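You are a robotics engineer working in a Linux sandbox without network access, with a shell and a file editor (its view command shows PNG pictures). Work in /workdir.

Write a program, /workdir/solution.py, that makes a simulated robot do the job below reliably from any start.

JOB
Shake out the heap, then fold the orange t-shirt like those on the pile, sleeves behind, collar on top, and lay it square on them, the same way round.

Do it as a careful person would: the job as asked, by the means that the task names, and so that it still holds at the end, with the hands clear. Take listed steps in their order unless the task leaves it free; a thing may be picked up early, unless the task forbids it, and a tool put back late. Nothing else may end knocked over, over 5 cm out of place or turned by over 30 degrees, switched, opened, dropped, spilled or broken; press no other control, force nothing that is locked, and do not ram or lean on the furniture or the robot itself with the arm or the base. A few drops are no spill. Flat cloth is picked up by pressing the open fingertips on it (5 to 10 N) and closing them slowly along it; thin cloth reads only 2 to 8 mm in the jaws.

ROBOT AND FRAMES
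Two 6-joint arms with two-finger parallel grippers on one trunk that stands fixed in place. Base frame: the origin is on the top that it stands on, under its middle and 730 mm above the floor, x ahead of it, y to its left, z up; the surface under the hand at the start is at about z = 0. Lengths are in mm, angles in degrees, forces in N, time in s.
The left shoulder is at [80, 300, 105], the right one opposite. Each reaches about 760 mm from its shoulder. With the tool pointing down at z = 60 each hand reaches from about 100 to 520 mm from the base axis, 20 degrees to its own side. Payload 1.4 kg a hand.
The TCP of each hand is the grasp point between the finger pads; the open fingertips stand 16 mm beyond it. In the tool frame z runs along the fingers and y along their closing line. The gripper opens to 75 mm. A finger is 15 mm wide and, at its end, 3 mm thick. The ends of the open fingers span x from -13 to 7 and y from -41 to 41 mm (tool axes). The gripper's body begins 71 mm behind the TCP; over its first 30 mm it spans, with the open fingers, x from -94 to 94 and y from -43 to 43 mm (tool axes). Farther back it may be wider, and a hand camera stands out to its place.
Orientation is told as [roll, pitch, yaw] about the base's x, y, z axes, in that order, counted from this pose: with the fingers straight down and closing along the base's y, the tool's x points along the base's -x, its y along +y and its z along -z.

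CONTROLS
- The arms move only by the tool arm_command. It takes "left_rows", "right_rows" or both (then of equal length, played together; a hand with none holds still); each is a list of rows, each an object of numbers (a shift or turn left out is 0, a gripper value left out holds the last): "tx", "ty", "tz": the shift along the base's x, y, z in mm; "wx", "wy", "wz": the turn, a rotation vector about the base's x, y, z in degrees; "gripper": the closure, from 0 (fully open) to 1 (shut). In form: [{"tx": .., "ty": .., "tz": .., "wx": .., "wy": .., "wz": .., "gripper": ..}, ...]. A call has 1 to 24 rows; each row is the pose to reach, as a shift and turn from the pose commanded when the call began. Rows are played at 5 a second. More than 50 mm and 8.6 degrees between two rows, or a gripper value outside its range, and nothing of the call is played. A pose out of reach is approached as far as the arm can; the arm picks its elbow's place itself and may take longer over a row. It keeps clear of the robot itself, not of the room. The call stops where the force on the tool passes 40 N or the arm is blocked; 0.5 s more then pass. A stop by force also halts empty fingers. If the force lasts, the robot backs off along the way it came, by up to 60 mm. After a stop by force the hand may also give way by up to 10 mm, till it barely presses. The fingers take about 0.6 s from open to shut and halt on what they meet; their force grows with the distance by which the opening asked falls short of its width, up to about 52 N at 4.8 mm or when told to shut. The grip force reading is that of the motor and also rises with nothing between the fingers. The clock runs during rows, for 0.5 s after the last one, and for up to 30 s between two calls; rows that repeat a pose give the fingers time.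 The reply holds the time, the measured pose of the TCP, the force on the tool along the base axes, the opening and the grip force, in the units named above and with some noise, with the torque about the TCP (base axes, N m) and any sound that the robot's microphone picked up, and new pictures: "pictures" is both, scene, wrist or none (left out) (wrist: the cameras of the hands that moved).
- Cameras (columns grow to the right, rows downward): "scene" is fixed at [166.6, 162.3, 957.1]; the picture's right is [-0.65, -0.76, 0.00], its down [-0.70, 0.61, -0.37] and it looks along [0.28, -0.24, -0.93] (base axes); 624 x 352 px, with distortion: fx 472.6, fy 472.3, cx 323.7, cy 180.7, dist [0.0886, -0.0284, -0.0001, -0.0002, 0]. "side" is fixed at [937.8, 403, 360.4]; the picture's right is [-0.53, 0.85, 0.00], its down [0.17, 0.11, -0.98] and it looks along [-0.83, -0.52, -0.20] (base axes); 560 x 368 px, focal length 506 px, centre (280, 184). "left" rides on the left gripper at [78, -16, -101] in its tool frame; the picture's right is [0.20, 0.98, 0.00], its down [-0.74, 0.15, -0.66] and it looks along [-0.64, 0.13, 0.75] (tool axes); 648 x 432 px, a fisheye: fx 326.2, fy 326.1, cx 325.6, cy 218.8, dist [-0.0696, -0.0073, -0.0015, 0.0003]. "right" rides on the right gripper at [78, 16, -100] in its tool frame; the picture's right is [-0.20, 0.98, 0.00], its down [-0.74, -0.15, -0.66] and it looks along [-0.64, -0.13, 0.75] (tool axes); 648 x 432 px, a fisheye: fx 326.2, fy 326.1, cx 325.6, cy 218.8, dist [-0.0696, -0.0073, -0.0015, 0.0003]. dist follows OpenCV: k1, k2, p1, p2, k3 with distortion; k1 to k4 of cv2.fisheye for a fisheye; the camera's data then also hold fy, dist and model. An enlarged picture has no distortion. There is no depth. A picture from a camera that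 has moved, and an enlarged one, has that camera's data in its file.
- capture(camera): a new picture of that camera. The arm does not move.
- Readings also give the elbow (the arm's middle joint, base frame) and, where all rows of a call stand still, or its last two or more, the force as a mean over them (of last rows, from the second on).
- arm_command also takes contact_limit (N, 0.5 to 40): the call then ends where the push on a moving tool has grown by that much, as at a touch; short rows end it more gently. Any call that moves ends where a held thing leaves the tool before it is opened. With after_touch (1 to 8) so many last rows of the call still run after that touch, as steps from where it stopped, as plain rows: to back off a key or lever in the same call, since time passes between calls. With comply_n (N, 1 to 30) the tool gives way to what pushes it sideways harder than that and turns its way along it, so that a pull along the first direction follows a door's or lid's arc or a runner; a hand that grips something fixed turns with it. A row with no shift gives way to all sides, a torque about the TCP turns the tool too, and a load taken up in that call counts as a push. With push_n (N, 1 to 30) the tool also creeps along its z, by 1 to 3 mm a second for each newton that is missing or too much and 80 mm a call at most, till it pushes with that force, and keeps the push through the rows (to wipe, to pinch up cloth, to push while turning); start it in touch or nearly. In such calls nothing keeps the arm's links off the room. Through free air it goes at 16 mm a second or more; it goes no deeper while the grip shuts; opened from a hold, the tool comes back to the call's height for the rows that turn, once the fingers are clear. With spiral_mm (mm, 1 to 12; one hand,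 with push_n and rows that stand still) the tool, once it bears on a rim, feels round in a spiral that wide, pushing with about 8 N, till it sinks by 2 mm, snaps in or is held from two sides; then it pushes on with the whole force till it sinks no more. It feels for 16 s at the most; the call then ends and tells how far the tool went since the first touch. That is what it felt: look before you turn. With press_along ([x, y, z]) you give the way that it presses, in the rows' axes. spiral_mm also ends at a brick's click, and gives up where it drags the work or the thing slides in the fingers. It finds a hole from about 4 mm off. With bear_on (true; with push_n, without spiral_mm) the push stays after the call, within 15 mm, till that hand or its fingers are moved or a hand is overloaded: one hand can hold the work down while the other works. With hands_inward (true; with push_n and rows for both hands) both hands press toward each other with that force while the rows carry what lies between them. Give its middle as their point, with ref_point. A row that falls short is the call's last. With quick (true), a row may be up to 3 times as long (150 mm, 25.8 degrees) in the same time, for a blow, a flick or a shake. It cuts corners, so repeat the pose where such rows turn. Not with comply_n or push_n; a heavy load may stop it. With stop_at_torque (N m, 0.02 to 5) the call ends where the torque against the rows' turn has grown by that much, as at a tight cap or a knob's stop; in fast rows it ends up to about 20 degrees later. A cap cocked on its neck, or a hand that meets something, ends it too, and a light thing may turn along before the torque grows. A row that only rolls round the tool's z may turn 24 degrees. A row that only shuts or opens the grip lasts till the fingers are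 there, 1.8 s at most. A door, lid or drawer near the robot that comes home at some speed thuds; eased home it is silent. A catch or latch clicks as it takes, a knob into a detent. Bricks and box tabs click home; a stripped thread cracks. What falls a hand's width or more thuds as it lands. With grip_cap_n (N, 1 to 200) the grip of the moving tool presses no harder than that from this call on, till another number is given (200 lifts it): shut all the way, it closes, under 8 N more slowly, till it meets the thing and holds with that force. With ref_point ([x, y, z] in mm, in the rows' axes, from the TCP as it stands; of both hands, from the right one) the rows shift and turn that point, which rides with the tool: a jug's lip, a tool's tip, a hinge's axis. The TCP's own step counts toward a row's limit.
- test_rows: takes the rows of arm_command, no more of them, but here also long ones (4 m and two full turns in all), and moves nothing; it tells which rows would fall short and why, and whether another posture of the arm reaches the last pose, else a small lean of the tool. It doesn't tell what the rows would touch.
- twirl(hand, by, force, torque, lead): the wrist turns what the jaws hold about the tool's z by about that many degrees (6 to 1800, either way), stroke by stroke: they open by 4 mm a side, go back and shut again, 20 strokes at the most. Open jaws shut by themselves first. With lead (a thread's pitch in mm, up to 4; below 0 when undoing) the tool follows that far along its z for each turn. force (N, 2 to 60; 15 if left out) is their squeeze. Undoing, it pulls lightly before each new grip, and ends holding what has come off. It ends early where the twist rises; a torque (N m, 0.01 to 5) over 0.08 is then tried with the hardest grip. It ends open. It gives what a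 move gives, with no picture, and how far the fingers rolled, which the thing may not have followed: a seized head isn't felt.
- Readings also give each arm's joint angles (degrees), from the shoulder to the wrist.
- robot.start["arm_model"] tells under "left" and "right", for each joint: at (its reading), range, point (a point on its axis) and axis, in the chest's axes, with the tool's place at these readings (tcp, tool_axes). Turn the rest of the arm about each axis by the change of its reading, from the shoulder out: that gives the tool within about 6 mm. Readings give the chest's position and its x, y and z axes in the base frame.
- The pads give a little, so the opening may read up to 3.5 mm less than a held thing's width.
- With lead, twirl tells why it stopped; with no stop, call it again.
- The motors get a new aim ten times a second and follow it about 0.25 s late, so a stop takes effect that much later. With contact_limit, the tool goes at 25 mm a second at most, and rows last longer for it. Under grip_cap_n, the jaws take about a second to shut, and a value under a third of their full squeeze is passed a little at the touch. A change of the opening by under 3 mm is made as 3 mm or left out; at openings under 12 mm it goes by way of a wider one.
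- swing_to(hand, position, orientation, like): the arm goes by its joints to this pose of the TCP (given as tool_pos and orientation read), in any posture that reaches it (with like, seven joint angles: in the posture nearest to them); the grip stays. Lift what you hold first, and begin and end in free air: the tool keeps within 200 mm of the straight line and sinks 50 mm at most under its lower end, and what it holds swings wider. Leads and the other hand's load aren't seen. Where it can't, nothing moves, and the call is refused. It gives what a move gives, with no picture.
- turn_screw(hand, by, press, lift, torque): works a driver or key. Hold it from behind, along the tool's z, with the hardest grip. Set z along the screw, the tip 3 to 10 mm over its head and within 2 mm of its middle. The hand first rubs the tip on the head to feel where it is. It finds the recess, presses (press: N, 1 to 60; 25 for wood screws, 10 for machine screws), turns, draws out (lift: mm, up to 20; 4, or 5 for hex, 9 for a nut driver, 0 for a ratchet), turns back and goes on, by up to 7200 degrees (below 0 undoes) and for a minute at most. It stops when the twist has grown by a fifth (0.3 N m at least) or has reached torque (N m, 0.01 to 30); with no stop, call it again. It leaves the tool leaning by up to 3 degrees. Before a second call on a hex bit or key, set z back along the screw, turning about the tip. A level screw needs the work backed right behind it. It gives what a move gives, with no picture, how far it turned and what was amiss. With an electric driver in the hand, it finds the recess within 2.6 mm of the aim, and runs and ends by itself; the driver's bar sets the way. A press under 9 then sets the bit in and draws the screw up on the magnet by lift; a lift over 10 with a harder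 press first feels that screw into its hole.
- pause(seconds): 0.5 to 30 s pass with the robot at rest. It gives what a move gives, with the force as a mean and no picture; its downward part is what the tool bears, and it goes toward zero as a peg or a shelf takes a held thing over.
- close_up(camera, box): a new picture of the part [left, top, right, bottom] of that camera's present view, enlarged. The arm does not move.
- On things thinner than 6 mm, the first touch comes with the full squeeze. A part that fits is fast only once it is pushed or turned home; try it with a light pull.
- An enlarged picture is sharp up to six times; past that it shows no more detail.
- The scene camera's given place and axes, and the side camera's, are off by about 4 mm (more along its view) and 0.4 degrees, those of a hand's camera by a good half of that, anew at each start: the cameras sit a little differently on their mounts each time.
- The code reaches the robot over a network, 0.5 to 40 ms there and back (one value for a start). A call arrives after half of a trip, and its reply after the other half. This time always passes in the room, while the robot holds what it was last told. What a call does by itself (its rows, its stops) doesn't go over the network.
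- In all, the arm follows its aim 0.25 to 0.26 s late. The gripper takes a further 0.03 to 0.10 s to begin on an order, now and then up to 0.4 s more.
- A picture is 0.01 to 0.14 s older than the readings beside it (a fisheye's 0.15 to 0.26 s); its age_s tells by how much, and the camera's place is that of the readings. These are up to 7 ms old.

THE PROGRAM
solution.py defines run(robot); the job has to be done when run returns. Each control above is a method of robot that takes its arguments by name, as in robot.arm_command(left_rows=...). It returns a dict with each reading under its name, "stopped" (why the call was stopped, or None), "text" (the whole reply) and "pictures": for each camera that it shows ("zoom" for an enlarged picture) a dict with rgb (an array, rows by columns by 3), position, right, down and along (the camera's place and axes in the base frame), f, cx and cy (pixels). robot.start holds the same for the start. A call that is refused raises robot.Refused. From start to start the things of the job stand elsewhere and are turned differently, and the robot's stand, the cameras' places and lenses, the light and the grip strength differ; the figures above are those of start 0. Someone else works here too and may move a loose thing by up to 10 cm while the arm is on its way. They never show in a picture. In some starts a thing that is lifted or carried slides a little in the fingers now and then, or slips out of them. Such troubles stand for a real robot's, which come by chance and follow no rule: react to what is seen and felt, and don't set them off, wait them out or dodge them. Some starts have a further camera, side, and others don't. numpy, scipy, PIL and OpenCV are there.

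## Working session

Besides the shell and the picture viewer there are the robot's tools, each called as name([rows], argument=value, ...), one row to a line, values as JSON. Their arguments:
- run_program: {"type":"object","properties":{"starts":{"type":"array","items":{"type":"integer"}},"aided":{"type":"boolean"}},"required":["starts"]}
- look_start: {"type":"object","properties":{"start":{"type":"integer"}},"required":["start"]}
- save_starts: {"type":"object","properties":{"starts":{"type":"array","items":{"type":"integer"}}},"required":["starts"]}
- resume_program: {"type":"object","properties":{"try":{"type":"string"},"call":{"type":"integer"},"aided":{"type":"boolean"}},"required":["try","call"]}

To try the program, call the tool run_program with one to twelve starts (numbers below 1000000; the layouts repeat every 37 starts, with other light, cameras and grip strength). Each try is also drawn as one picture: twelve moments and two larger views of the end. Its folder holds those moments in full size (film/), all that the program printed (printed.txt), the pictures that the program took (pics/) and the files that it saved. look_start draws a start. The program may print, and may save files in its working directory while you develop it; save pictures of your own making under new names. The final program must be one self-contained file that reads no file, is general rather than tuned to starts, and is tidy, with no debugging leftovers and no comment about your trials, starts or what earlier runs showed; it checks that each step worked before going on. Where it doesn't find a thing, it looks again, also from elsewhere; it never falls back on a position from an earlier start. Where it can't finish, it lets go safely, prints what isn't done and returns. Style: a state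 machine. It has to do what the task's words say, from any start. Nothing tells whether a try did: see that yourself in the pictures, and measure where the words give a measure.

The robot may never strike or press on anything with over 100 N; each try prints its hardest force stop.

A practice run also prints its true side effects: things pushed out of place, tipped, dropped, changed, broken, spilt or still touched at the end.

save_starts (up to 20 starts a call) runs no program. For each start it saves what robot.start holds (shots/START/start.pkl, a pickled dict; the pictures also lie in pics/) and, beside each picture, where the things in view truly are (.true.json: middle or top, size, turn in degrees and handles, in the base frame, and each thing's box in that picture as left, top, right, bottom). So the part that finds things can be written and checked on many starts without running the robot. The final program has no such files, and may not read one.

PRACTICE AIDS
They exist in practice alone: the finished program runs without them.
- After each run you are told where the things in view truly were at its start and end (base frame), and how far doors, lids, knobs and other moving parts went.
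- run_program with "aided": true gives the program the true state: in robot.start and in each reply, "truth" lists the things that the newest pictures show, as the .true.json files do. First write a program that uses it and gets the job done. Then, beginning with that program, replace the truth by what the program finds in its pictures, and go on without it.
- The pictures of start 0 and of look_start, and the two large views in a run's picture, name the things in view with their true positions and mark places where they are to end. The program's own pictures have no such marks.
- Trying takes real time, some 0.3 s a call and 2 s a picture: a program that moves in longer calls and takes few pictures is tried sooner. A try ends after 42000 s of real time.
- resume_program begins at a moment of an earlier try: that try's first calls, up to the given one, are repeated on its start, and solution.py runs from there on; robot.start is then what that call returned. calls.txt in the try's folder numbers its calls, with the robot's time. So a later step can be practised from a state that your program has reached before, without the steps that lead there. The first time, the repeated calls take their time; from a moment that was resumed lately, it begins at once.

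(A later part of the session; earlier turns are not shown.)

```bash
cd /workdir && cat dev/src/f_spread.py dev/src/g_shirt.py
```

```text
# ---------------------------------------------------------------- shaking out

SHAKE_HEIGHT, HANG_HEIGHT = 490.0, 425.0


@dataclass
class Lane:
    """A strip of table along which the hanging shirt is drawn toward the robot."""
    end: np.ndarray
    bearing: float
    run: float

    def place(self, hand, span, out, z):
        along = heading(self.bearing)
        return at_height(self.end + np.multiply.outer(out, along) + NOMINAL[hand].side * span / 2 * left_of(along), z)


def footprint(lengths, half_width, weight):
    """Where laid cloth will lie: how far out from the held edge, how far aside, and how much it matters."""
    return [[out, aside, weight] for out in lengths for aside in (-half_width, 0.0, half_width)]


LOOSE_SHAPE = np.array(footprint((0, 120, 250), 150.0, 1.0) + footprint([340], 60.0, 0.3))
FLAT_SHAPE = np.array(footprint((0, 70, 140, 355), 150.0, 1.5) + footprint([392], 60.0, 0.8)
                      + footprint((230, 300), 232.0, 1.2) + footprint([330], 195.0, 0.8))
EDGE_SHAPE = np.array(footprint([-15], 155.0, 4.0) + footprint((100, 200), 150.0, 0.5))


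def rate_edges(table, bearings, shape, step):
    """Places and bearings for a held edge, each with a cost for what the cloth would lie on."""
    ends = Grid([[90.0, -390.0], [330.0, 390.0]], 0.0, step).spots
    ends, bearings = np.repeat(ends, len(bearings), 0), np.tile(bearings, len(ends))
    spots = ends[:, None] + shape[:, :1] * heading(bearings)[:, None] + shape[:, 1:2] * heading(bearings + 90)[:, None]
    lack = np.maximum((45.0 - table.clearance) / 25.0, (20.0 - table.inland) / 25.0).clip(min=0.0)
    return ends, bearings, table.grid.sample(lack, spots) ** 2 @ shape[:, 2]


def find_lanes(table, span, shape):
    """Lanes, best first, for cloth of this shape that is held by this span."""
    ends, bearings, costs = rate_edges(table, np.linspace(-48.0, 48.0, 17), shape, 10.0)
    along, aside, runs = heading(bearings), heading(bearings + 90), np.full(len(ends), 450.0)
    for arm in NOMINAL.values():
        hand = ends + arm.side * span / 2 * aside
        offset = hand - arm.foot[:2]
        cramped = [150 - norm(offset), 135 - norm(hand), 45 - table.grid.sample(table.room, hand)]
        edge = ends[:, None] + np.linspace(-135, 135, 7)[:, None] * aside[:, None]
        from_foot = norm(edge - arm.foot[:2]).min(1)
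        cramped += [150 - from_foot, 0.3 * (180 - from_foot), 150 - norm(edge).min(1)]
        costs += (np.maximum(cramped, 0.0) ** 2).sum(0) / 50.0
        reach = np.sqrt(np.maximum(665.0 ** 2 - (offset * aside).sum(1) ** 2, 0))
        runs = np.minimum(runs, reach - (offset * along).sum(1))
        far = ends + 340.0 * along + arm.side * 130.0 * aside
        costs += (np.maximum(norm(far - arm.foot[:2]) - 500.0, 0.0) / 70.0) ** 2
    costs += ((450.0 - runs) / 25.0) ** 2 + (bearings / 60.0) ** 2
    for lane in table.awkward_lanes:
        costs += 5.0 * np.exp(-(norm(ends - lane.end) / 40.0) ** 2 - ((bearings - lane.bearing) / 12.0) ** 2)
    for _ in range(4):
        i = costs.argmin()
        yield Lane(ends[i], bearings[i], runs[i])
        costs[(norm(ends - ends[i]) < 25) & (np.abs(bearings - bearings[i]) < 20)] = np.inf


def lay_down(lane, hand, span):
    share = np.linspace(1.0, 0.0, 9)
    return lane.place(hand, span, lane.run * share, 10.0 + (HANG_HEIGHT - 10.0) * share ** 1.25)


def facing_of(points):
    """The bearing square to the line between the left hand's point and the right hand's."""
    return wrap(angle(points[0] - points[1]) - 90.0)


def abreast(points, middles, facings, span, **manner):
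    """Strokes for both hands, which start at these points and then keep this span about a common way."""
    aside = at_height(np.reshape(span, (-1, 1)) / 2 * heading(facings + 90.0), 0.0)
    manner.setdefault("wipe", at_height(-22.0 * heading(facings[-1]), 2.0))
    return {hand: Stroke(np.vstack([point, (middles + NOMINAL[hand].side * aside)[1:]]), facings, **manner)
            for hand, point in zip(HANDS, points)}


def plan_spread(hands, points, span, shape):
    """A plan to take the shirt at two points (left hand, right hand), lift it over a lane and lay it along it."""
    share, middle, apart = np.linspace(0.0, 1.0, 7), np.mean(points, 0)[:2], norm(points[0] - points[1])
    for lane in find_lanes(hands.table, span, shape):
        lift = at_height(between([middle, lane.place("left", 0.0, 0.6 * lane.run, 0.0)[:2]], share),
                         between([points[:, 2].max() + 70.0, SHAKE_HEIGHT], share ** 0.7))
        middles = np.vstack([at_height(middle, 0.0), lift, lay_down(lane, "left", 0.0)])
        facings = np.pad(between([facing_of(points), lane.bearing], share), (1, 9), "edge")
        spans = np.r_[apart, apart - 16.0 * share, [span] * 9]
        plan = hands.plan(abreast(points, middles, facings, spans))
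        if plan:
            return plan, lane
    return None


def plan_swap(hands, points):
    """A plan to lay the held edge down with one end behind the other, so that the hands can change places."""
    ends, bearings, costs = rate_edges(hands.table, [-90.0, -80.0, -70.0, 70.0, 80.0, 90.0], EDGE_SHAPE, 15.0)
    span, middle = min(norm(points[0] - points[1]), 260.0), np.mean(points, 0)[:2]
    for i in np.argsort(costs + (norm(ends - [310.0, 0.0]) / 40.0) ** 2)[:60:3]:
        along = heading(bearings[i])
        keys = [[*middle, 70.0, facing_of(points)], [*ends[i] + 110.0 * along + [60.0, 0.0], 450.0, bearings[i] / 2],
                [*ends[i] + 170.0 * along, 220.0, bearings[i]], [*ends[i], 10.0, bearings[i]]]
        way = np.vstack([[*middle, 0.0, facing_of(points)], dense(keys, 5)])
        eased = np.interp(np.arange(len(way)), [0, 2], [1.0, 0.0])
        plan = hands.plan(abreast(points, way[:, :3], way[:, 3], span + eased * (norm(points[0] - points[1]) - span)))
        if plan and plan_spread(hands, at_height([plan[h].stroke.way[-1] for h in HANDS[::-1]], 0.0), span, FLAT_SHAPE):
            return plan, Lane(ends[i], bearings[i], 250.0)
    return None


def spread(hands, plan, lane, span, sweep=False):
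    """Lift the pinched shirt, draw it taut or to this span, shake it and lay it down."""
    def aloft(width, moves, pace):
        ways = {hand: [lane.place(hand, width, 0.6 * lane.run + out, SHAKE_HEIGHT + up) for out, up in moves] for hand in HANDS}
        onward = hands.plan_onward(ways, lane.bearing, lets_go=False)
        for i in range(len(moves) if onward else 0):
            hands.advance(onward, slice(3 + i, 4 + i), pace)
        return onward

    hands.advance(plan, slice(3, 4), STEADY)
    hands.advance(plan, slice(4, 10), 70.0)
    while True:
        hands.check_hold(plan)
        width = norm(hands.tip("left") - hands.tip("right"))
        pull = (hands.rig.lag("left") - hands.rig.lag("right"))[:2] @ heading(lane.bearing + 90.0)
        if pull > 24.0 or width > span - 1.0 or not aloft(min(width + 36.0, span), [(0, 0)], STEADY):
            break
    width -= 1.5 * max(pull - 16.0, 0.0)
    aloft(width, [(-50, -80), (40, 0), (-50, -80), (40, 0)], FLICK)
    if sweep:
        aloft(width, [(-120, -30), (-120, -110), (-60, -200), (30, -290), (130, -330), (130, -200), (110, -30)], 70.0)
    for shift, narrowing in itertools.product((0.0, 30.0, 60.0), (0.0, 30.0)):
        moved = replace(lane, end=lane.end + shift * heading(lane.bearing), run=lane.run - 1.5 * shift)
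        ways = {hand: lay_down(moved, hand, width - narrowing) for hand in HANDS}
        if onward := hands.plan_onward(ways, lane.bearing, wipe=plan["left"].stroke.wipe):
            plan = onward
            break
    hands.advance(plan, slice(-12, -11), 70.0)
    hands.advance(plan, slice(-11, -3), STEADY)
    hands.check_hold(plan)
    hands.let_go(plan)


def swings(hand, start, end):
    """Ways between two points round a hand's own foot: a wide one, and one that passes inside the mast."""
    foot = NOMINAL[hand].foot[:2]
    ends = np.array([start[:2], end[:2]]) - foot
    for radius in (norm(ends).mean(), 175.0):
        radii = between([norm(ends[0]), radius, radius, norm(ends[1])], np.linspace(0, 3, 9))
        places = foot + radii[:, None] * heading(np.linspace(*angle(ends), 9))
        yield at_height(places, np.linspace(start[2], end[2], 9))[1:-1]


def plan_fetch(hands, hand, point, lane):
    """A plan to lift the shirt by one point and draw it across the lane, where both hands reach it."""
    foot, middle = NOMINAL[hand].foot[:2], min(0.45 * lane.run, 170.0)
    aloft = foot + unit(point[:2] - foot) * np.clip(norm(point[:2] - foot), 210.0, 450.0)
    raised = np.linspace(point, at_height(aloft, HANG_HEIGHT), 7)
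    laid = np.linspace(lane.place(hand, -200.0, middle, SHAKE_HEIGHT), lane.place(hand, 300.0, middle, 25.0), 7)
    for swing in swings(hand, raised[-1], laid[0]):
        way = np.vstack([raised, swing, laid])
        over_table = hands.table.grid.sample(hands.table.inland, way).min() > 20.0
        if plan := over_table and hands.plan({hand: Stroke(way, NOMINAL[hand].bearing(way) + 90.0)}):
            return plan
    return None


# ---------------------------------------------------------------- the shirt as seen

def mirrored(half):
    """A line that runs from the right side to the left, given by its left half."""
    half = np.array(half, float)
    return np.vstack([half[:0:-1] * [1.0, -1.0], half])


class Pattern:
    """A stretch of outline, with the cloth on its left, as points on and beside it and their depths in the cloth."""

    def __init__(self, corners, margin=3.0):
        lengths = np.r_[0.0, np.cumsum(norm(np.diff(corners, axis=0)))]
        line = between(corners, np.interp(np.linspace(0, lengths[-1], 60), lengths, np.arange(len(corners))))
        inward = left_of(unit(np.gradient(line, axis=0)))
        self.points = np.vstack([line - margin * inward, line + 3.0 * inward])
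        self.depths = np.repeat([-margin, 3.0], len(line))
        self.turn_step = np.degrees(1.0 / norm(line).mean())


# The flat shirt, counted from the middle of its hem toward the collar.
LENGTH, HALF_WIDTH, HALF_STRIP, ARMPIT = 405.0, 152.0, 80.0, 225.0
HEM_END = Pattern(mirrored([[0, 0], [0, HALF_WIDTH - 3], [130, HALF_WIDTH]])[::-1], 20.0)
COLLAR_END = Pattern(mirrored([[0, 0], [2, 30], [13, 53], [-1, 78]]))


class Sight:
    """The outline of the largest thing in a mask of a mosaic."""

    def __init__(self, mosaic, mask):
        self.mosaic, self.grid = mosaic, mosaic.grid
        self.outline = self.grid.outline(opened(closed(mask, 3), 1))
        if self.outline is None or len(self.outline) < 120:
            raise Setback("a shirt is not where it was")
        self.mask = self.grid.fill(self.outline)
        self.depth = depth_in(self.mask, self.grid.step)
        self.points = self.grid.points[self.mask]
        self.area = len(self.points) * self.grid.step ** 2
        in_view = depth_in(np.pad(self.mosaic.seen[1:-1, 1:-1], 1), self.grid.step)
        self.whole = (self.grid.sample(in_view, self.outline) < 4.0).sum() < 30

    def within(self, tip, radius=36.0):
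        """A place for a pinch: the middle of the cloth near a point of the outline."""
        return self.points[norm(self.points - tip) < radius].mean(0)

    def tips(self):
        return cv2.approxPolyDP(cv2.convexHull(self.outline.astype(np.float32)), 22.0, True)[:, 0].astype(float)

    def nearest(self, point):
        return self.outline[norm(self.outline - point).argmin()]

    def tip_near(self, point, outward):
        return self.outline[(self.outline @ unit(outward) - 0.5 * norm(self.outline - point)).argmax()]

    def reach(self, frame, asides):
        """How far ahead the cloth reaches in a frame, at each of these distances aside; NaN where there is none."""
        u, v = frame.local(self.outline).T
        return np.array([max(u[np.abs(v - aside) < 3.0], default=np.nan) for aside in asides])

    def midline(self, guess, low, high):
        """The frame along the middle of the cloth within a stretch of a guessed frame."""
        stations = np.linspace(low, high, 12)
        middles = (self.reach(guess.turned(90.0), -stations) - self.reach(guess.turned(-90.0), stations)) / 2
        slope, aside = np.polyfit(stations, np.nan_to_num(middles), 1)
        return Frame(guess.place([0.0, aside]), guess.bearing + np.degrees(np.arctan(slope)))

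    def find(self, pattern, near=None, slack=np.inf):
        """The frame in which a pattern fits the outline best, and the misfit.

        Near a given frame, straying from it by the slack counts like a mm of misfit.
        """
        def misfits(poses):
            spots = poses[..., None, :2] + pattern.points @ turn(2, -poses[..., 2])[..., :2, :2]
            return np.sqrt(np.minimum((self.grid.sample(self.depth, spots) - pattern.depths) ** 2, 900.0).mean(-1))

        def costs(poses):
            return np.hypot(misfits(poses), norm(poses - [*near.origin, near.bearing]) / slack if near else 0.0)

        if near:
            origins, bearings = Grid(near.origin, 54.0, 6.0).spots, near.bearing + np.arange(-24, 25, 6)
        else:
            origins, bearings = self.outline[::5], np.arange(0.0, 360.0, 6.0)
        poses = np.c_[np.repeat(origins, len(bearings), 0), np.tile(bearings, len(origins))]
        poses = poses[np.argsort(costs(poses))[:24]]
        moves = np.array(list(itertools.product((0, -1, 1, -2, 2), repeat=3))) * [1.0, 1.0, pattern.turn_step]
        for step in (3.0, 2.0, 1.0, 0.5):
            poses = poses + step * moves[costs(poses[:, None] + step * moves).argmin(1)]
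        best = poses[costs(poses).argmin()]
        return Frame(best[:2], wrap(best[2])), misfits(best)

    def shows_print(self):
        """Whether the light print of the shirt's front shows."""
        tint, inner = self.mosaic.tint, self.depth > 8.0
        light = (tint[..., 1] > np.median(tint[inner][:, 1]) + 0.35) & ~is_orange(tint - [0.04, 0.0, 0.0])
        return (light & inner).sum() > 100


def look_at_shirt(eyes, around, z=3.0, colour=is_orange):
    """Look at the place around these points, and further where the shirt goes on beyond what was seen."""
    around, views, count = np.asarray(around, float)[:, :2], [], 3
    for _ in range(3):
        grid = Grid(around, 30.0, 50.0)
        near = depth_in(grid.fill(cv2.convexHull(around.astype(np.float32))[:, 0]), grid.step) > -30
        views += eyes.look(grid.points[near], count, z)
        mosaic = Mosaic(eyes, views, Grid(around, 150.0, 2.0), z)
        sight = Sight(mosaic, mosaic.mask(colour))
        if sight.whole:
            break
        around, count = sight.outline + 40.0 * unit(sight.outline - sight.points.mean(0)), 2
    return sight


@dataclass
class Body:
    """The outstretched shirt: its frame leads from the middle of the hem to the middle of the collar."""
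    sight: Sight
    frame: Frame
    length: float
    collar_misfit: float

    def outermost(self, side, low, high):
        """The point of the outline farthest out on a side (1 left, -1 right) within a stretch, in the body's frame."""
        local = self.frame.local(self.sight.outline)
        return local[np.where((local[:, 0] > low) & (local[:, 0] < high), side * local[:, 1], -np.inf).argmax()]

    def edges(self, side):
        """How far the cloth reaches to a side, at places from the hem up to the shoulder."""
        return np.array([side * self.outermost(side, u - 4, u + 4)[1] for u in np.linspace(30, self.length - 45, 14)])

    def cuffs(self, low=ARMPIT):
        return np.array([self.outermost(side, low, np.inf) for side in (1, -1)])

    def sleeve_reach(self):
        """How far the shorter of the sleeves stands out from the trunk."""
        return np.abs(self.cuffs()[:, 1]).min() - HALF_WIDTH

    def is_stretched(self):
        return self.collar_misfit < 7.0 and -42.0 < self.length - LENGTH < 32.0

    def is_strip(self):
        left, right = self.edges(1), self.edges(-1)
        even = np.abs(left + right - 2.0 * HALF_STRIP - 8.0).max() < 30.0 and np.abs(left - right)[-6:].mean() < 28.0
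        return even and self.is_stretched()


def trace_body(sight, guess):
    """The body near a guessed frame, whether its sides are folded in or not."""
    collar, misfit = sight.find(COLLAR_END, guess.ahead(np.nan_to_num(sight.reach(guess, [0.0])[0])), 5.0)
    frame = guess
    for _ in range(2):
        u, v = frame.local(sight.points).T
        hem = np.percentile(u[np.abs(v - np.median(v)) < 60.0], 1) - 4.0
        band = v[(u > hem + 20.0) & (u < hem + 50.0)]
        edges = np.array([np.percentile(band, 99) + 2.0, 2.0 - np.percentile(band, 1)])
        excess = edges - np.where(edges > (HALF_WIDTH + HALF_STRIP) / 2, HALF_WIDTH, HALF_STRIP)
        origin = frame.place([hem, (excess[0] - excess[1]) / 2])
        frame = Frame(origin, angle(collar.origin - origin))
    return Body(sight, frame, norm(collar.origin - frame.origin), misfit)


TURN_GAIN = 28.0    # a packet that is turned over by its fold comes to lie longer by so much


@dataclass
class Packet:
    """The folded shirt on the table: its frame leads from the middle of the fold to the collar."""
    sight: Sight
    frame: Frame
    length: float
    width: float

    def is_sound(self, face_up):
        size = np.array([self.length + (0.0 if face_up else TURN_GAIN), self.width])
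        square = self.sight.area > 0.78 * self.length * self.width
        return square and np.abs(size - 2.0 * FOLDED_HALF).max() < 29.0 and self.sight.shows_print() == face_up


def trace_packet(sight, guess):
    """The packet that lies along a guessed frame."""
    frame = sight.midline(guess, *np.percentile(guess.local(sight.points)[:, 0], [12, 80]))
    low, high = np.percentile(frame.local(sight.points), [0.2, 99.8], axis=0) + [[-1.0], [1.0]]
    return Packet(sight, Frame(frame.place([low[0], (low[1] + high[1]) / 2]), frame.bearing), *(high - low))


# ---------------------------------------------------------------- the pile

# A folded shirt, counted from its middle; the frame leads from the collar to the fold.
PILE_RIM = PILE_TOP - 11.0
FOLDED_HALF = np.array([114.0, 94.0])
FOLDED = Pattern(mirrored([[107, 0], [105, 83], [-89, 90], [-103, 60], [-112, 50], [-102, 25], [-99, 0]]))
FOLDED_CORNERS = np.array([[105.0, 83.0], [105.0, 83.0], [89.0, 88.0], [89.0, 88.0]])
NECK_OPENING = Grid([[-85.0, -30.0], [-40.0, 30.0]], 0.0, 5.0).points
CORNERS = np.array([[1.0, 1.0], [1.0, -1.0], [-1.0, -1.0], [-1.0, 1.0]])


def find_pile(eyes, around):
    """The frame of the pile's top shirt. Its collar shows in the outline, and by being darker than the chest."""
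    sight = look_at_shirt(eyes, around, PILE_RIM, is_blue)
    middle, _, bearing = cv2.minAreaRect(sight.outline.astype(np.float32))

    def doubt(fit):
        neck, chest = (sight.grid.sample(sight.mosaic.tint, fit[0].place(k * NECK_OPENING)).mean() for k in (1, -1))
        return fit[1] + 5.0 * (neck - chest)

    pile, misfit = min((sight.find(FOLDED, Frame(np.array(middle), bearing + a)) for a in (0, 90, 180, 270)), key=doubt)
    if misfit > 7.0:
        raise Setback("the pile is not in plain sight")
    return pile


def follow_pile(mosaic, pile):
    """Where the pile has gone, if its top shirt shows outside its place from under the orange one; else None."""
    blue = mosaic.mask(is_blue)
    if opened(blue & (np.abs(pile.local(mosaic.grid.points)) > FOLDED_HALF + 14.0).any(-1), 2).sum() < 150:
        return None
    evidence = 1.0 * blue - (mosaic.seen & ~blue & ~mosaic.mask(is_orange))
    spots = pile.place(Grid(CORNERS * FOLDED_HALF, -6.0, 6.0).spots)
    shifts = Grid([0.0, 0.0], 120.0, 5.0).spots
    scores = mosaic.grid.sample(evidence, spots + shifts[:, None]).mean(1) - norm(shifts) / 5000.0
    return Frame(pile.origin + shifts[scores.argmax()], pile.bearing)


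class Stacked:
    """The shirt on the pile, measured in the pile's frame. Its edges are counted round from the fold."""

    def __init__(self, sight, pile):
        self.sight, self.pile = sight, pile
        frames, local = [pile.turned(90.0 * i) for i in range(4)], pile.local(sight.outline)
        self.corners = local[(local @ (CORNERS * [[1.0, 1.0], [1.0, 1.0], [0.6, 1.0], [0.6, 1.0]]).T).argmax(0)]
        middles = np.array([frame.local(sight.points.mean(0))[1:] for frame in frames])
        asides = middles + np.outer([56.0, 70.0, 56.0, 70.0], np.linspace(-1.0, 1.0, 11))
        reaches = np.nan_to_num([sight.reach(frame, row) for frame, row in zip(frames, asides)])
        outermost = np.array([frame.local(sight.outline)[:, 0].max() for frame in frames])
        self.overhang = outermost - np.tile(FOLDED_HALF, 2)
        self.bulges = outermost - np.percentile(reaches, 65, axis=1)
        self.skew = np.degrees(np.mean((reaches[:, 0] - reaches[:, -1]) / np.ptp(asides, axis=1)))
        self.fill = sight.area / np.prod(outermost[:2] + outermost[2:])
        collar, self.collar_misfit = sight.find(COLLAR_END, frames[2].ahead(100.0))
        self.collar_aside = pile.local(collar.origin)[1] - (outermost[1] - outermost[3]) / 2

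    def lacks(self):
        """How far each corner would have to be drawn out to its place."""
        reaches = self.corners * CORNERS
        opposite = np.c_[reaches[[3, 2, 1, 0], 0], reaches[[1, 0, 3, 2], 1]]
        return CORNERS * (np.maximum((reaches + opposite) / 2, FOLDED_CORNERS) - reaches).clip(min=0.0)

    def is_folded(self):
        oversize = self.overhang[:2] + self.overhang[2:]
        whole = self.sight.shows_print() and self.collar_misfit < 9.0 and norm(self.lacks()).max() < 85.0
        return whole and oversize.max() < 45.0

    def flaw(self):
        """The worst departure from a neat shirt that lies square on the pile, as a share of what is allowed."""
        lengths = np.abs([*self.overhang, *(self.overhang[:2] + self.overhang[2:]), self.collar_aside]) / 25.0
        return max(*lengths, *self.bulges / 18.0, abs(self.skew) / 9.0, (1.0 - self.fill) / 0.2,
                   self.collar_misfit / 8.0)


def inspect_pile(eyes, pile):
    """Look down on each edge of the pile, and take the shirt's outline there from that view."""
    corners, outward = pile.place(CORNERS * FOLDED_HALF), heading(pile.bearing + np.arange(0.0, 360.0, 90.0))
    z = PILE_TOP + 8.0
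    views = [eyes.look_down(np.linspace(corners[1 - i], corners[-i], 5), outward[i], z) for i in range(4)]
    mosaic = Mosaic(eyes, views, Grid(corners, 150.0, 2.0), z)
    beyond = (mosaic.grid.points - pile.origin) @ outward.T - np.tile(FOLDED_HALF, 2)
    nearest = (np.moveaxis(beyond, -1, 0) - 1000.0 * (mosaic.details == 0)).argmax(0)
    return Stacked(Sight(mosaic, np.choose(nearest, is_orange(mosaic.tints)) & mosaic.seen), pile)
```

```bash
cd /workdir && cat dev/build.py dev/trace.py dev/x1.py dev/sum.py dev/rows.py dev/mk.py dev/ed.py dev/ld.py; ls dev; ls; ls -d */037* 2>/dev/null
```

```text
"""build.py EXPERIMENT [RUN whose survey is embedded]"""
import sys,glob,pickle,zlib,base64,numpy as np
src=''.join(open(f).read() for f in sorted(glob.glob('/workdir/dev/src/*.py')))
if len(sys.argv)>1: src+=open('/workdir/dev/hook.py').read()+''.join(open(f'/workdir/dev/{e}.py').read() for e in sys.argv[1].split(','))
if len(sys.argv)>2:
    S=pickle.load(open(f'/workdir/runs/{sys.argv[2]}/survey.pkl','rb')); L=lambda v:np.asarray(v).tolist()
    D=dict(pictures={h:{k:L(v) for k,v in S['start']['pictures'][h].items() if k!='rgb'} for h in('left','right')},truth=S['truth'],pose={k:L(v) for k,v in S['start'].items() if k.endswith(('tool_pos','orientation'))},errors={h:L(e) for h,e in S['errors'].items()},colour={h:L(e) for h,e in S['colour'].items()},
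        table={k:np.clip(v,-200,200).astype('i2').tobytes() for k,v in S['table'].items()})
    src+='STATE = %r\n'%base64.b85encode(zlib.compress(pickle.dumps(D,4),9))
open('/workdir/solution.py','w').write(src.rstrip('\n')+'\n')
# ======== tracing of the real job
TAG = ['']; PEND = []
def flush_look(marks=(), lines=(), tag=''):
    if PEND:
        eyes, s, call, extra = PEND.pop(); n, SPY[0].n = SPY[0].n, call
        save_sight(SPY[0], eyes, s, '%d #%d %s %s' % (NLOOK[0], call, TAG[0], tag), marks, list(lines) + extra); SPY[0].n = n
def wrapped(owner, name):
    def deco(f):
        old = owner[name] if isinstance(owner, dict) else getattr(owner, name)
        def new(*a, **k): return f(old, *a, **k)
        owner.__setitem__(name, new) if isinstance(owner, dict) else setattr(owner, name, new)
    return deco
@wrapped(globals(), 'look_at_shirt')
def _(old, eyes, around, z=3.0, colour=is_orange):
    flush_look(); s = old(eyes, around, z, colour)
    if colour is is_orange: PEND.append((eyes, s, SPY[0].n, []))
    return s
@wrapped(globals(), 'find_pile')
def _(old, *a):
    f = old(*a); p = SPY[0].truth.get('folded blue t-shirt')
    log('PILE', R0(f.origin), round(f.bearing, 1), p and ('truth at', R0(f.local(p['centre'])), round(wrap(p['yaw'] - 90 - f.bearing), 1))); return f
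@wrapped(globals(), 'trace_body')
def _(old, *a):
    b = old(*a); log('BODY', R0(b.frame.origin), round(b.frame.bearing), 'len %.0f k %.1f' % (b.length, b.collar_misfit), R0(b.edges(1)[::2]), R0(b.edges(-1)[::2]))
    if PEND: PEND[0][3].extend(b.frame.place([[0, k], [b.length, k]]) for k in (HALF_STRIP, -HALF_STRIP))
    return b
@wrapped(Hands, 'pinch')
def _(old, self, plan, *a):
    flush_look([o.stroke.way[0] for o in plan.values()]); log('PINCH', brief(plan)); return old(self, plan, *a)
@wrapped(Table, 'chart')
def _(old, self, eyes, views):
    m = old(self, eyes, views); robot = SPY[0]
    pickle.dump(dict(start=dict(robot.start), views=pack(views), truth=dict(robot.truth), errors=errors_of(eyes.rig), colour=eyes.table_colour, table={k: v for k, v in self.__dict__.items() if isinstance(v, np.ndarray)}), open('survey.pkl', 'wb'))
    return m
@wrapped(Mosaic, '__init__')
def _(old, self, eyes, views, *a): self.views = list(views); old(self, eyes, views, *a)
@wrapped(globals(), 'trace_packet')
def _(old, *a):
    p = old(*a); log('PACKET', R0(p.frame.origin), round(p.frame.bearing, 1), R0([p.length, p.width]), 'fill %.2f' % (p.sight.area / p.length / p.width)); return p
@wrapped(globals(), 'inspect_pile')
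def _(old, eyes, pile):
    flush_look(); k = old(eyes, pile); PEND.append((eyes, k.sight, SPY[0].n, [pile.place((CORNERS * FOLDED_HALF)[[0, 1, 2, 3, 0]])])); T = SPY[0].truth.get('orange t-shirt')
    log('OVERHANG far,left,near,right', R0(k.overhang), 'b', R0(k.bulges), 'skew %.0f fill %.2f collar %.0f %.1f flaw %.2f' % (k.skew, k.fill, k.collar_aside, k.collar_misfit, k.flaw()), k.is_folded(), T and T['top_z']); log('LACKS', R0(k.lacks()), T and (R0(np.c_[pile.local(np.array(T['own_corners'])), np.array(T['own_corners'])[:, 2]]), R0(pile.local(T['neck'])))); return k
@wrapped(Hands, 'plan_onward')
def _(old, self, ways, across=0.0, **m):
    r = old(self, ways, across, **m)
    if 'wipe' in m: log('LAYDOWN span %.0f' % norm(ways['left'][0] - ways['right'][0]), R0((ways['left'][-1] + ways['right'][-1]) / 2), 'run %.0f' % norm((ways['left'][0] - ways['left'][-1])[:2]), 'pull %.0f' % ((self.rig.lag('left') - self.rig.lag('right'))[:2] @ heading(across + 90.)), bool(r))
    return r
def traced(name):
    @wrapped(Job, name)
    def _(old, self, *a):
        if not a:
            if time.time() - SPY[0].t0 > CAP: raise Halt('time')
        TAG[0] = name; t0 = time.process_time()
        try: r = old(self, *a)
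        except Setback as e: log('SETBACK', name, e); raise
        if not a and r.name.lower() != name: log('STATE', name, '->', r.name, 'call', SPY[0].n, 't %.0f real %.0f cpu %.1f' % (SPY[0].t, time.time() - SPY[0].t0, time.process_time() - t0))
        return r
for _n in 'survey shake_out fold_sides fold_hem stack ferry square_up turn_face_down spread_by_hem spread_by_tips fetch'.split(): traced(_n)
def main(robot): Job(robot).run()
CAP = 5800
@wrapped(Job, 'square_up')
def _(old, self):
    r = old(self)
    if r is not State.SQUARE_UP: snap(SPY[0])
    if r is State.SHAKE_OUT and time.time() - SPY[0].t0 > CAP - 2200: raise Halt('checked')
    return r
"""sum.py RUNNUMBER: one line of steps for each start"""
import sys,glob,re
for f in sorted(glob.glob(f'/workdir/runs/{sys.argv[1]}_*/log.txt'),key=lambda f:int(re.search(r'start(\d+)',f)[1])):
    o=[]; t=''
    for l in open(f):
        if l.startswith('LOOK'):
            m=re.match(r'LOOK (\d+) \d+ #\d+ (\w*)',l); o.append(m[1]+{'spread_by_tips':'t','spread_by_hem':'H','fold_sides':'s','fold_hem':'D','stack':'P','square_up':'C','ferry':'Y','fetch':'F'}.get(m[2],m[2][:4]))
        elif l.startswith('SETBACK'): o.append('!'+re.sub(r'a move ended early: |stopped in |; the comm.*|a hand is ','',' '.join(l.split()[2:]))[:60]+'!')
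        elif l.startswith(('PACKET','OVERHANG','HALT','NOTE')): o.append('<'+l.strip().replace('far,left,near,right','')+'>')
        elif 'Error' in l: o.append(l.strip())
        elif l.startswith('  #'): m=re.search(r't=(\d+).*real (\d+)',l); t=f't{m[1]} r{m[2]}'
    print(re.search(r'start(\d+)',f)[1]+':',*o,t)
"""rows.py RUNNUMBER COLS WIDTH STARTS...: the looks of each start in rows"""
import sys,glob,numpy as np; sys.path.insert(0,'/workdir/dev'); from mk import mont
c=int(sys.argv[2]); F=[]
for s in sys.argv[4:]:
    s,*r=s.split(':'); f=sorted(glob.glob(f'runs/{sys.argv[1]}_start{s}/v*.jpg'))[slice(*[int(x) if x else None for x in r or ['']])]; F+=f+[np.zeros((600,600,3),'u1')]*(-len(f)%c)
mont(F,c,int(sys.argv[3]))
import sys,glob,cv2,numpy as np
def mont(files,cols,w,out='dev/m.png',label=True):
    ims=[]
    for f in files:
        im=cv2.imread(f) if isinstance(f,str) else f
        im=cv2.resize(im,(w,int(im.shape[0]*w/im.shape[1])),interpolation=cv2.INTER_AREA)
        if isinstance(f,str) and label:
            t=f.replace('runs/','').replace('pics/','').replace('.png','').replace('.jpg','').replace('start','s')
            cv2.putText(im,t,(3,12),0,0.42,(0,0,0),3);cv2.putText(im,t,(3,12),0,0.42,(0,255,255),1)
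        ims.append(im)
    rows=[]; cols=min(cols,len(ims))
    for i in range(0,len(ims),cols):
        g=ims[i:i+cols];h=max(x.shape[0] for x in g)
        g=[np.pad(x,((0,h-x.shape[0]),(0,0),(0,0))) for x in g]
        while len(g)<cols:g.append(np.zeros_like(g[0]))
        rows.append(np.hstack(g))
    cv2.imwrite(out,np.vstack(rows))
if __name__=='__main__':
    mont(sys.argv[3:],int(sys.argv[1]),int(sys.argv[2]))
def edit(p,*pairs):
    p='/workdir/dev/'+p; s=open(p).read()
    for a,b in pairs:
        assert a in s,(p,a); s=s.replace(a,b)
    open(p,'w').write(s)
def cut(p,a,b,new):
    p='/workdir/dev/'+p; s=open(p).read(); i=s.index(a); j=s.index(b,i) if b else len(s); open(p,'w').write(s[:i]+new+s[j:])
import glob,pickle,sys,time,json
sys.path.insert(0,'/workdir/dev')
exec(compile(''.join(open(f).read() for f in sorted(glob.glob('/workdir/dev/src/*.py'))),'src','exec'))
from fake import Fake
from mk import mont
np.set_printoptions(precision=1,suppress=True,linewidth=200)
def R0(x): return np.round(np.asarray(x, float)).astype(int).tolist()
def unpack(vs): return [View(h,cv2.imdecode(b,1)[...,::-1].copy(),j) for h,b,j in vs]
def rig_of(start):
    f=Fake(globals()); f.start=start; return Rig(f)
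def top(im): return np.ascontiguousarray(np.swapaxes(im,0,1)[::-1,::-1,::-1]).clip(0,255).astype('u1')
def rect(t): return np.array(t['centre'][:2])+np.array([[1,1],[1,-1],[-1,-1],[-1,1]])*t['size'][:2]/2@turn(2,t['yaw'])[:2,:2].T
def truth0(s):
    T={}
    for f in glob.glob(f'/workdir/shots/{s%37}/pics/*.true.json'):
        for t in json.load(open(f))['things']: T[t['name']]=t
    return T
def show(tint): return top(np.exp(tint)*[140,168,146])
_S={}
def load(run,n,z=3.0):
    """the Sight of a saved look, and the saved data"""
    import os
    D=pickle.load(open(f'/workdir/runs/{run}/look{n:02d}.pkl','rb'))
    if run not in _S:
        f=f'/workdir/runs/{run}/survey.pkl'
        S=pickle.load(open(f if os.path.exists(f) else glob.glob('/workdir/runs/*_start'+run.split('start')[1].split('_')[0]+'/survey.pkl')[-1],'rb')); _S[run]=rig_of(S['start'])
    rig=_S[run]; rig.arms={h:Arm(h,e) for h,e in D['errors'].items()}
    eyes=Eyes.__new__(Eyes); eyes.rig=rig; eyes.table_colour=D['colour']; D['eyes']=eyes
    m=Mosaic(eyes,unpack(D['views']),Grid(D['outline'],150.,2.),z); return Sight(m,m.mask(is_orange)),D
def hands_of(run):
    S=pickle.load(open(f'/workdir/runs/{run}/survey.pkl','rb'))
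    rig=rig_of(S['start']); rig.arms={h:Arm(h,e) for h,e in S['errors'].items()}; tb=Table(); eyes=Eyes.__new__(Eyes); eyes.rig=rig; eyes.table_colour=S['colour']; tb.chart(eyes,unpack(S['views'])); return Hands(rig,tb)
def att(r, i):
    k = np.nanargmin(np.abs(r.choices[i] - r.postures[i]).sum(1)); return (int(wrap(TWIST[k] - 90, 180)), int(LEAN[k]), int(ROLL[k]))
def brief(plan): return plan and [(h[0], att(r, 2), att(r, -4), round(float(r.cost), 1)) for h, r in plan.items()]
def fake_sight(poly):
    class M: pass
    m=M(); m.grid=Grid(poly,150.,2.); m.seen=np.ones(m.grid.shape,bool); return Sight(m,m.grid.fill(poly))
def fake_body(f,half=150.):
    H=np.array([[0,150],[245,150],[225,195],[320,235],[375,150],[415,55],[402,0]],float); H[:,1]=np.minimum(H[:,1],half) if half<150 else H[:,1]
    return Body(fake_sight(f.place(np.vstack([H,H[::-1]*[1,-1]]))),f,402.,1.)
def fake_packet(f):
    g=Frame(f.place([208,0]),f.bearing); return Packet(fake_sight(g.place([[0,92],[0,-92],[204,-90],[204,90]])),g,204.,184.)
ba.py
ba16.pkl
ba2.py
ba28.pkl
ba31.pkl
ba8.pkl
balls.pkl
build.py
cal12.pkl
cal20.pkl
cal25.pkl
cal3.pkl
cal31.pkl
cal33.pkl
cal4.pkl
cal6.pkl
cam.py
cf0.py
cf1.py
cf2.py
cf3.py
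col.py
coll.pkl
coll2.pkl
e1.py
e2.py
e3.py
e4.py
e5.py
e6.py
ed.py
f1.py
f2.py
f3.py
f4.py
f5.py
fake.py
fl.py
g1.py
g2.py
g3.py
g4.py
g5.py
g6.py
gl.py
h1.py
h2.py
h3.py
hook.py
hv.py
k1.py
kin0.py
last.sh
ld.py
lib0.py
look.py
look2.py
m.png
m0.png
m1.png
m12.png
m24.png
m36.png
mk.py
mont.py
mont2.py
pool.pkl
pool.py
pool2.pkl
rows.py
sh.sh
src
src_v1
src_v2
src_v3
src_v4
src_v5
sum.py
surv.py
survey.txt
t.py
t1.py
t10.py
t11.py
t12.py
t13.py
t14.py
t15.py
t16.py
t17.py
t18.py
t19.py
t2.py
t20.py
t21.py
t22.py
t23.py
t24.py
t25.py
t26.py
t27.py
t3.py
t4.py
t5.py
t6.py
t7.py
t8.py
t9.py
tcal.py
tfake.py
trace.py
tres.py
x0.py
x1.py
dev
pics
runs
shots
solution.py
start0
runs/037_start1
runs/037_start10
runs/037_start15
runs/037_start17
runs/037_start2
runs/037_start22
runs/037_start23
runs/037_start3
runs/037_start30
runs/037_start5
runs/037_start8
runs/037_start9
```

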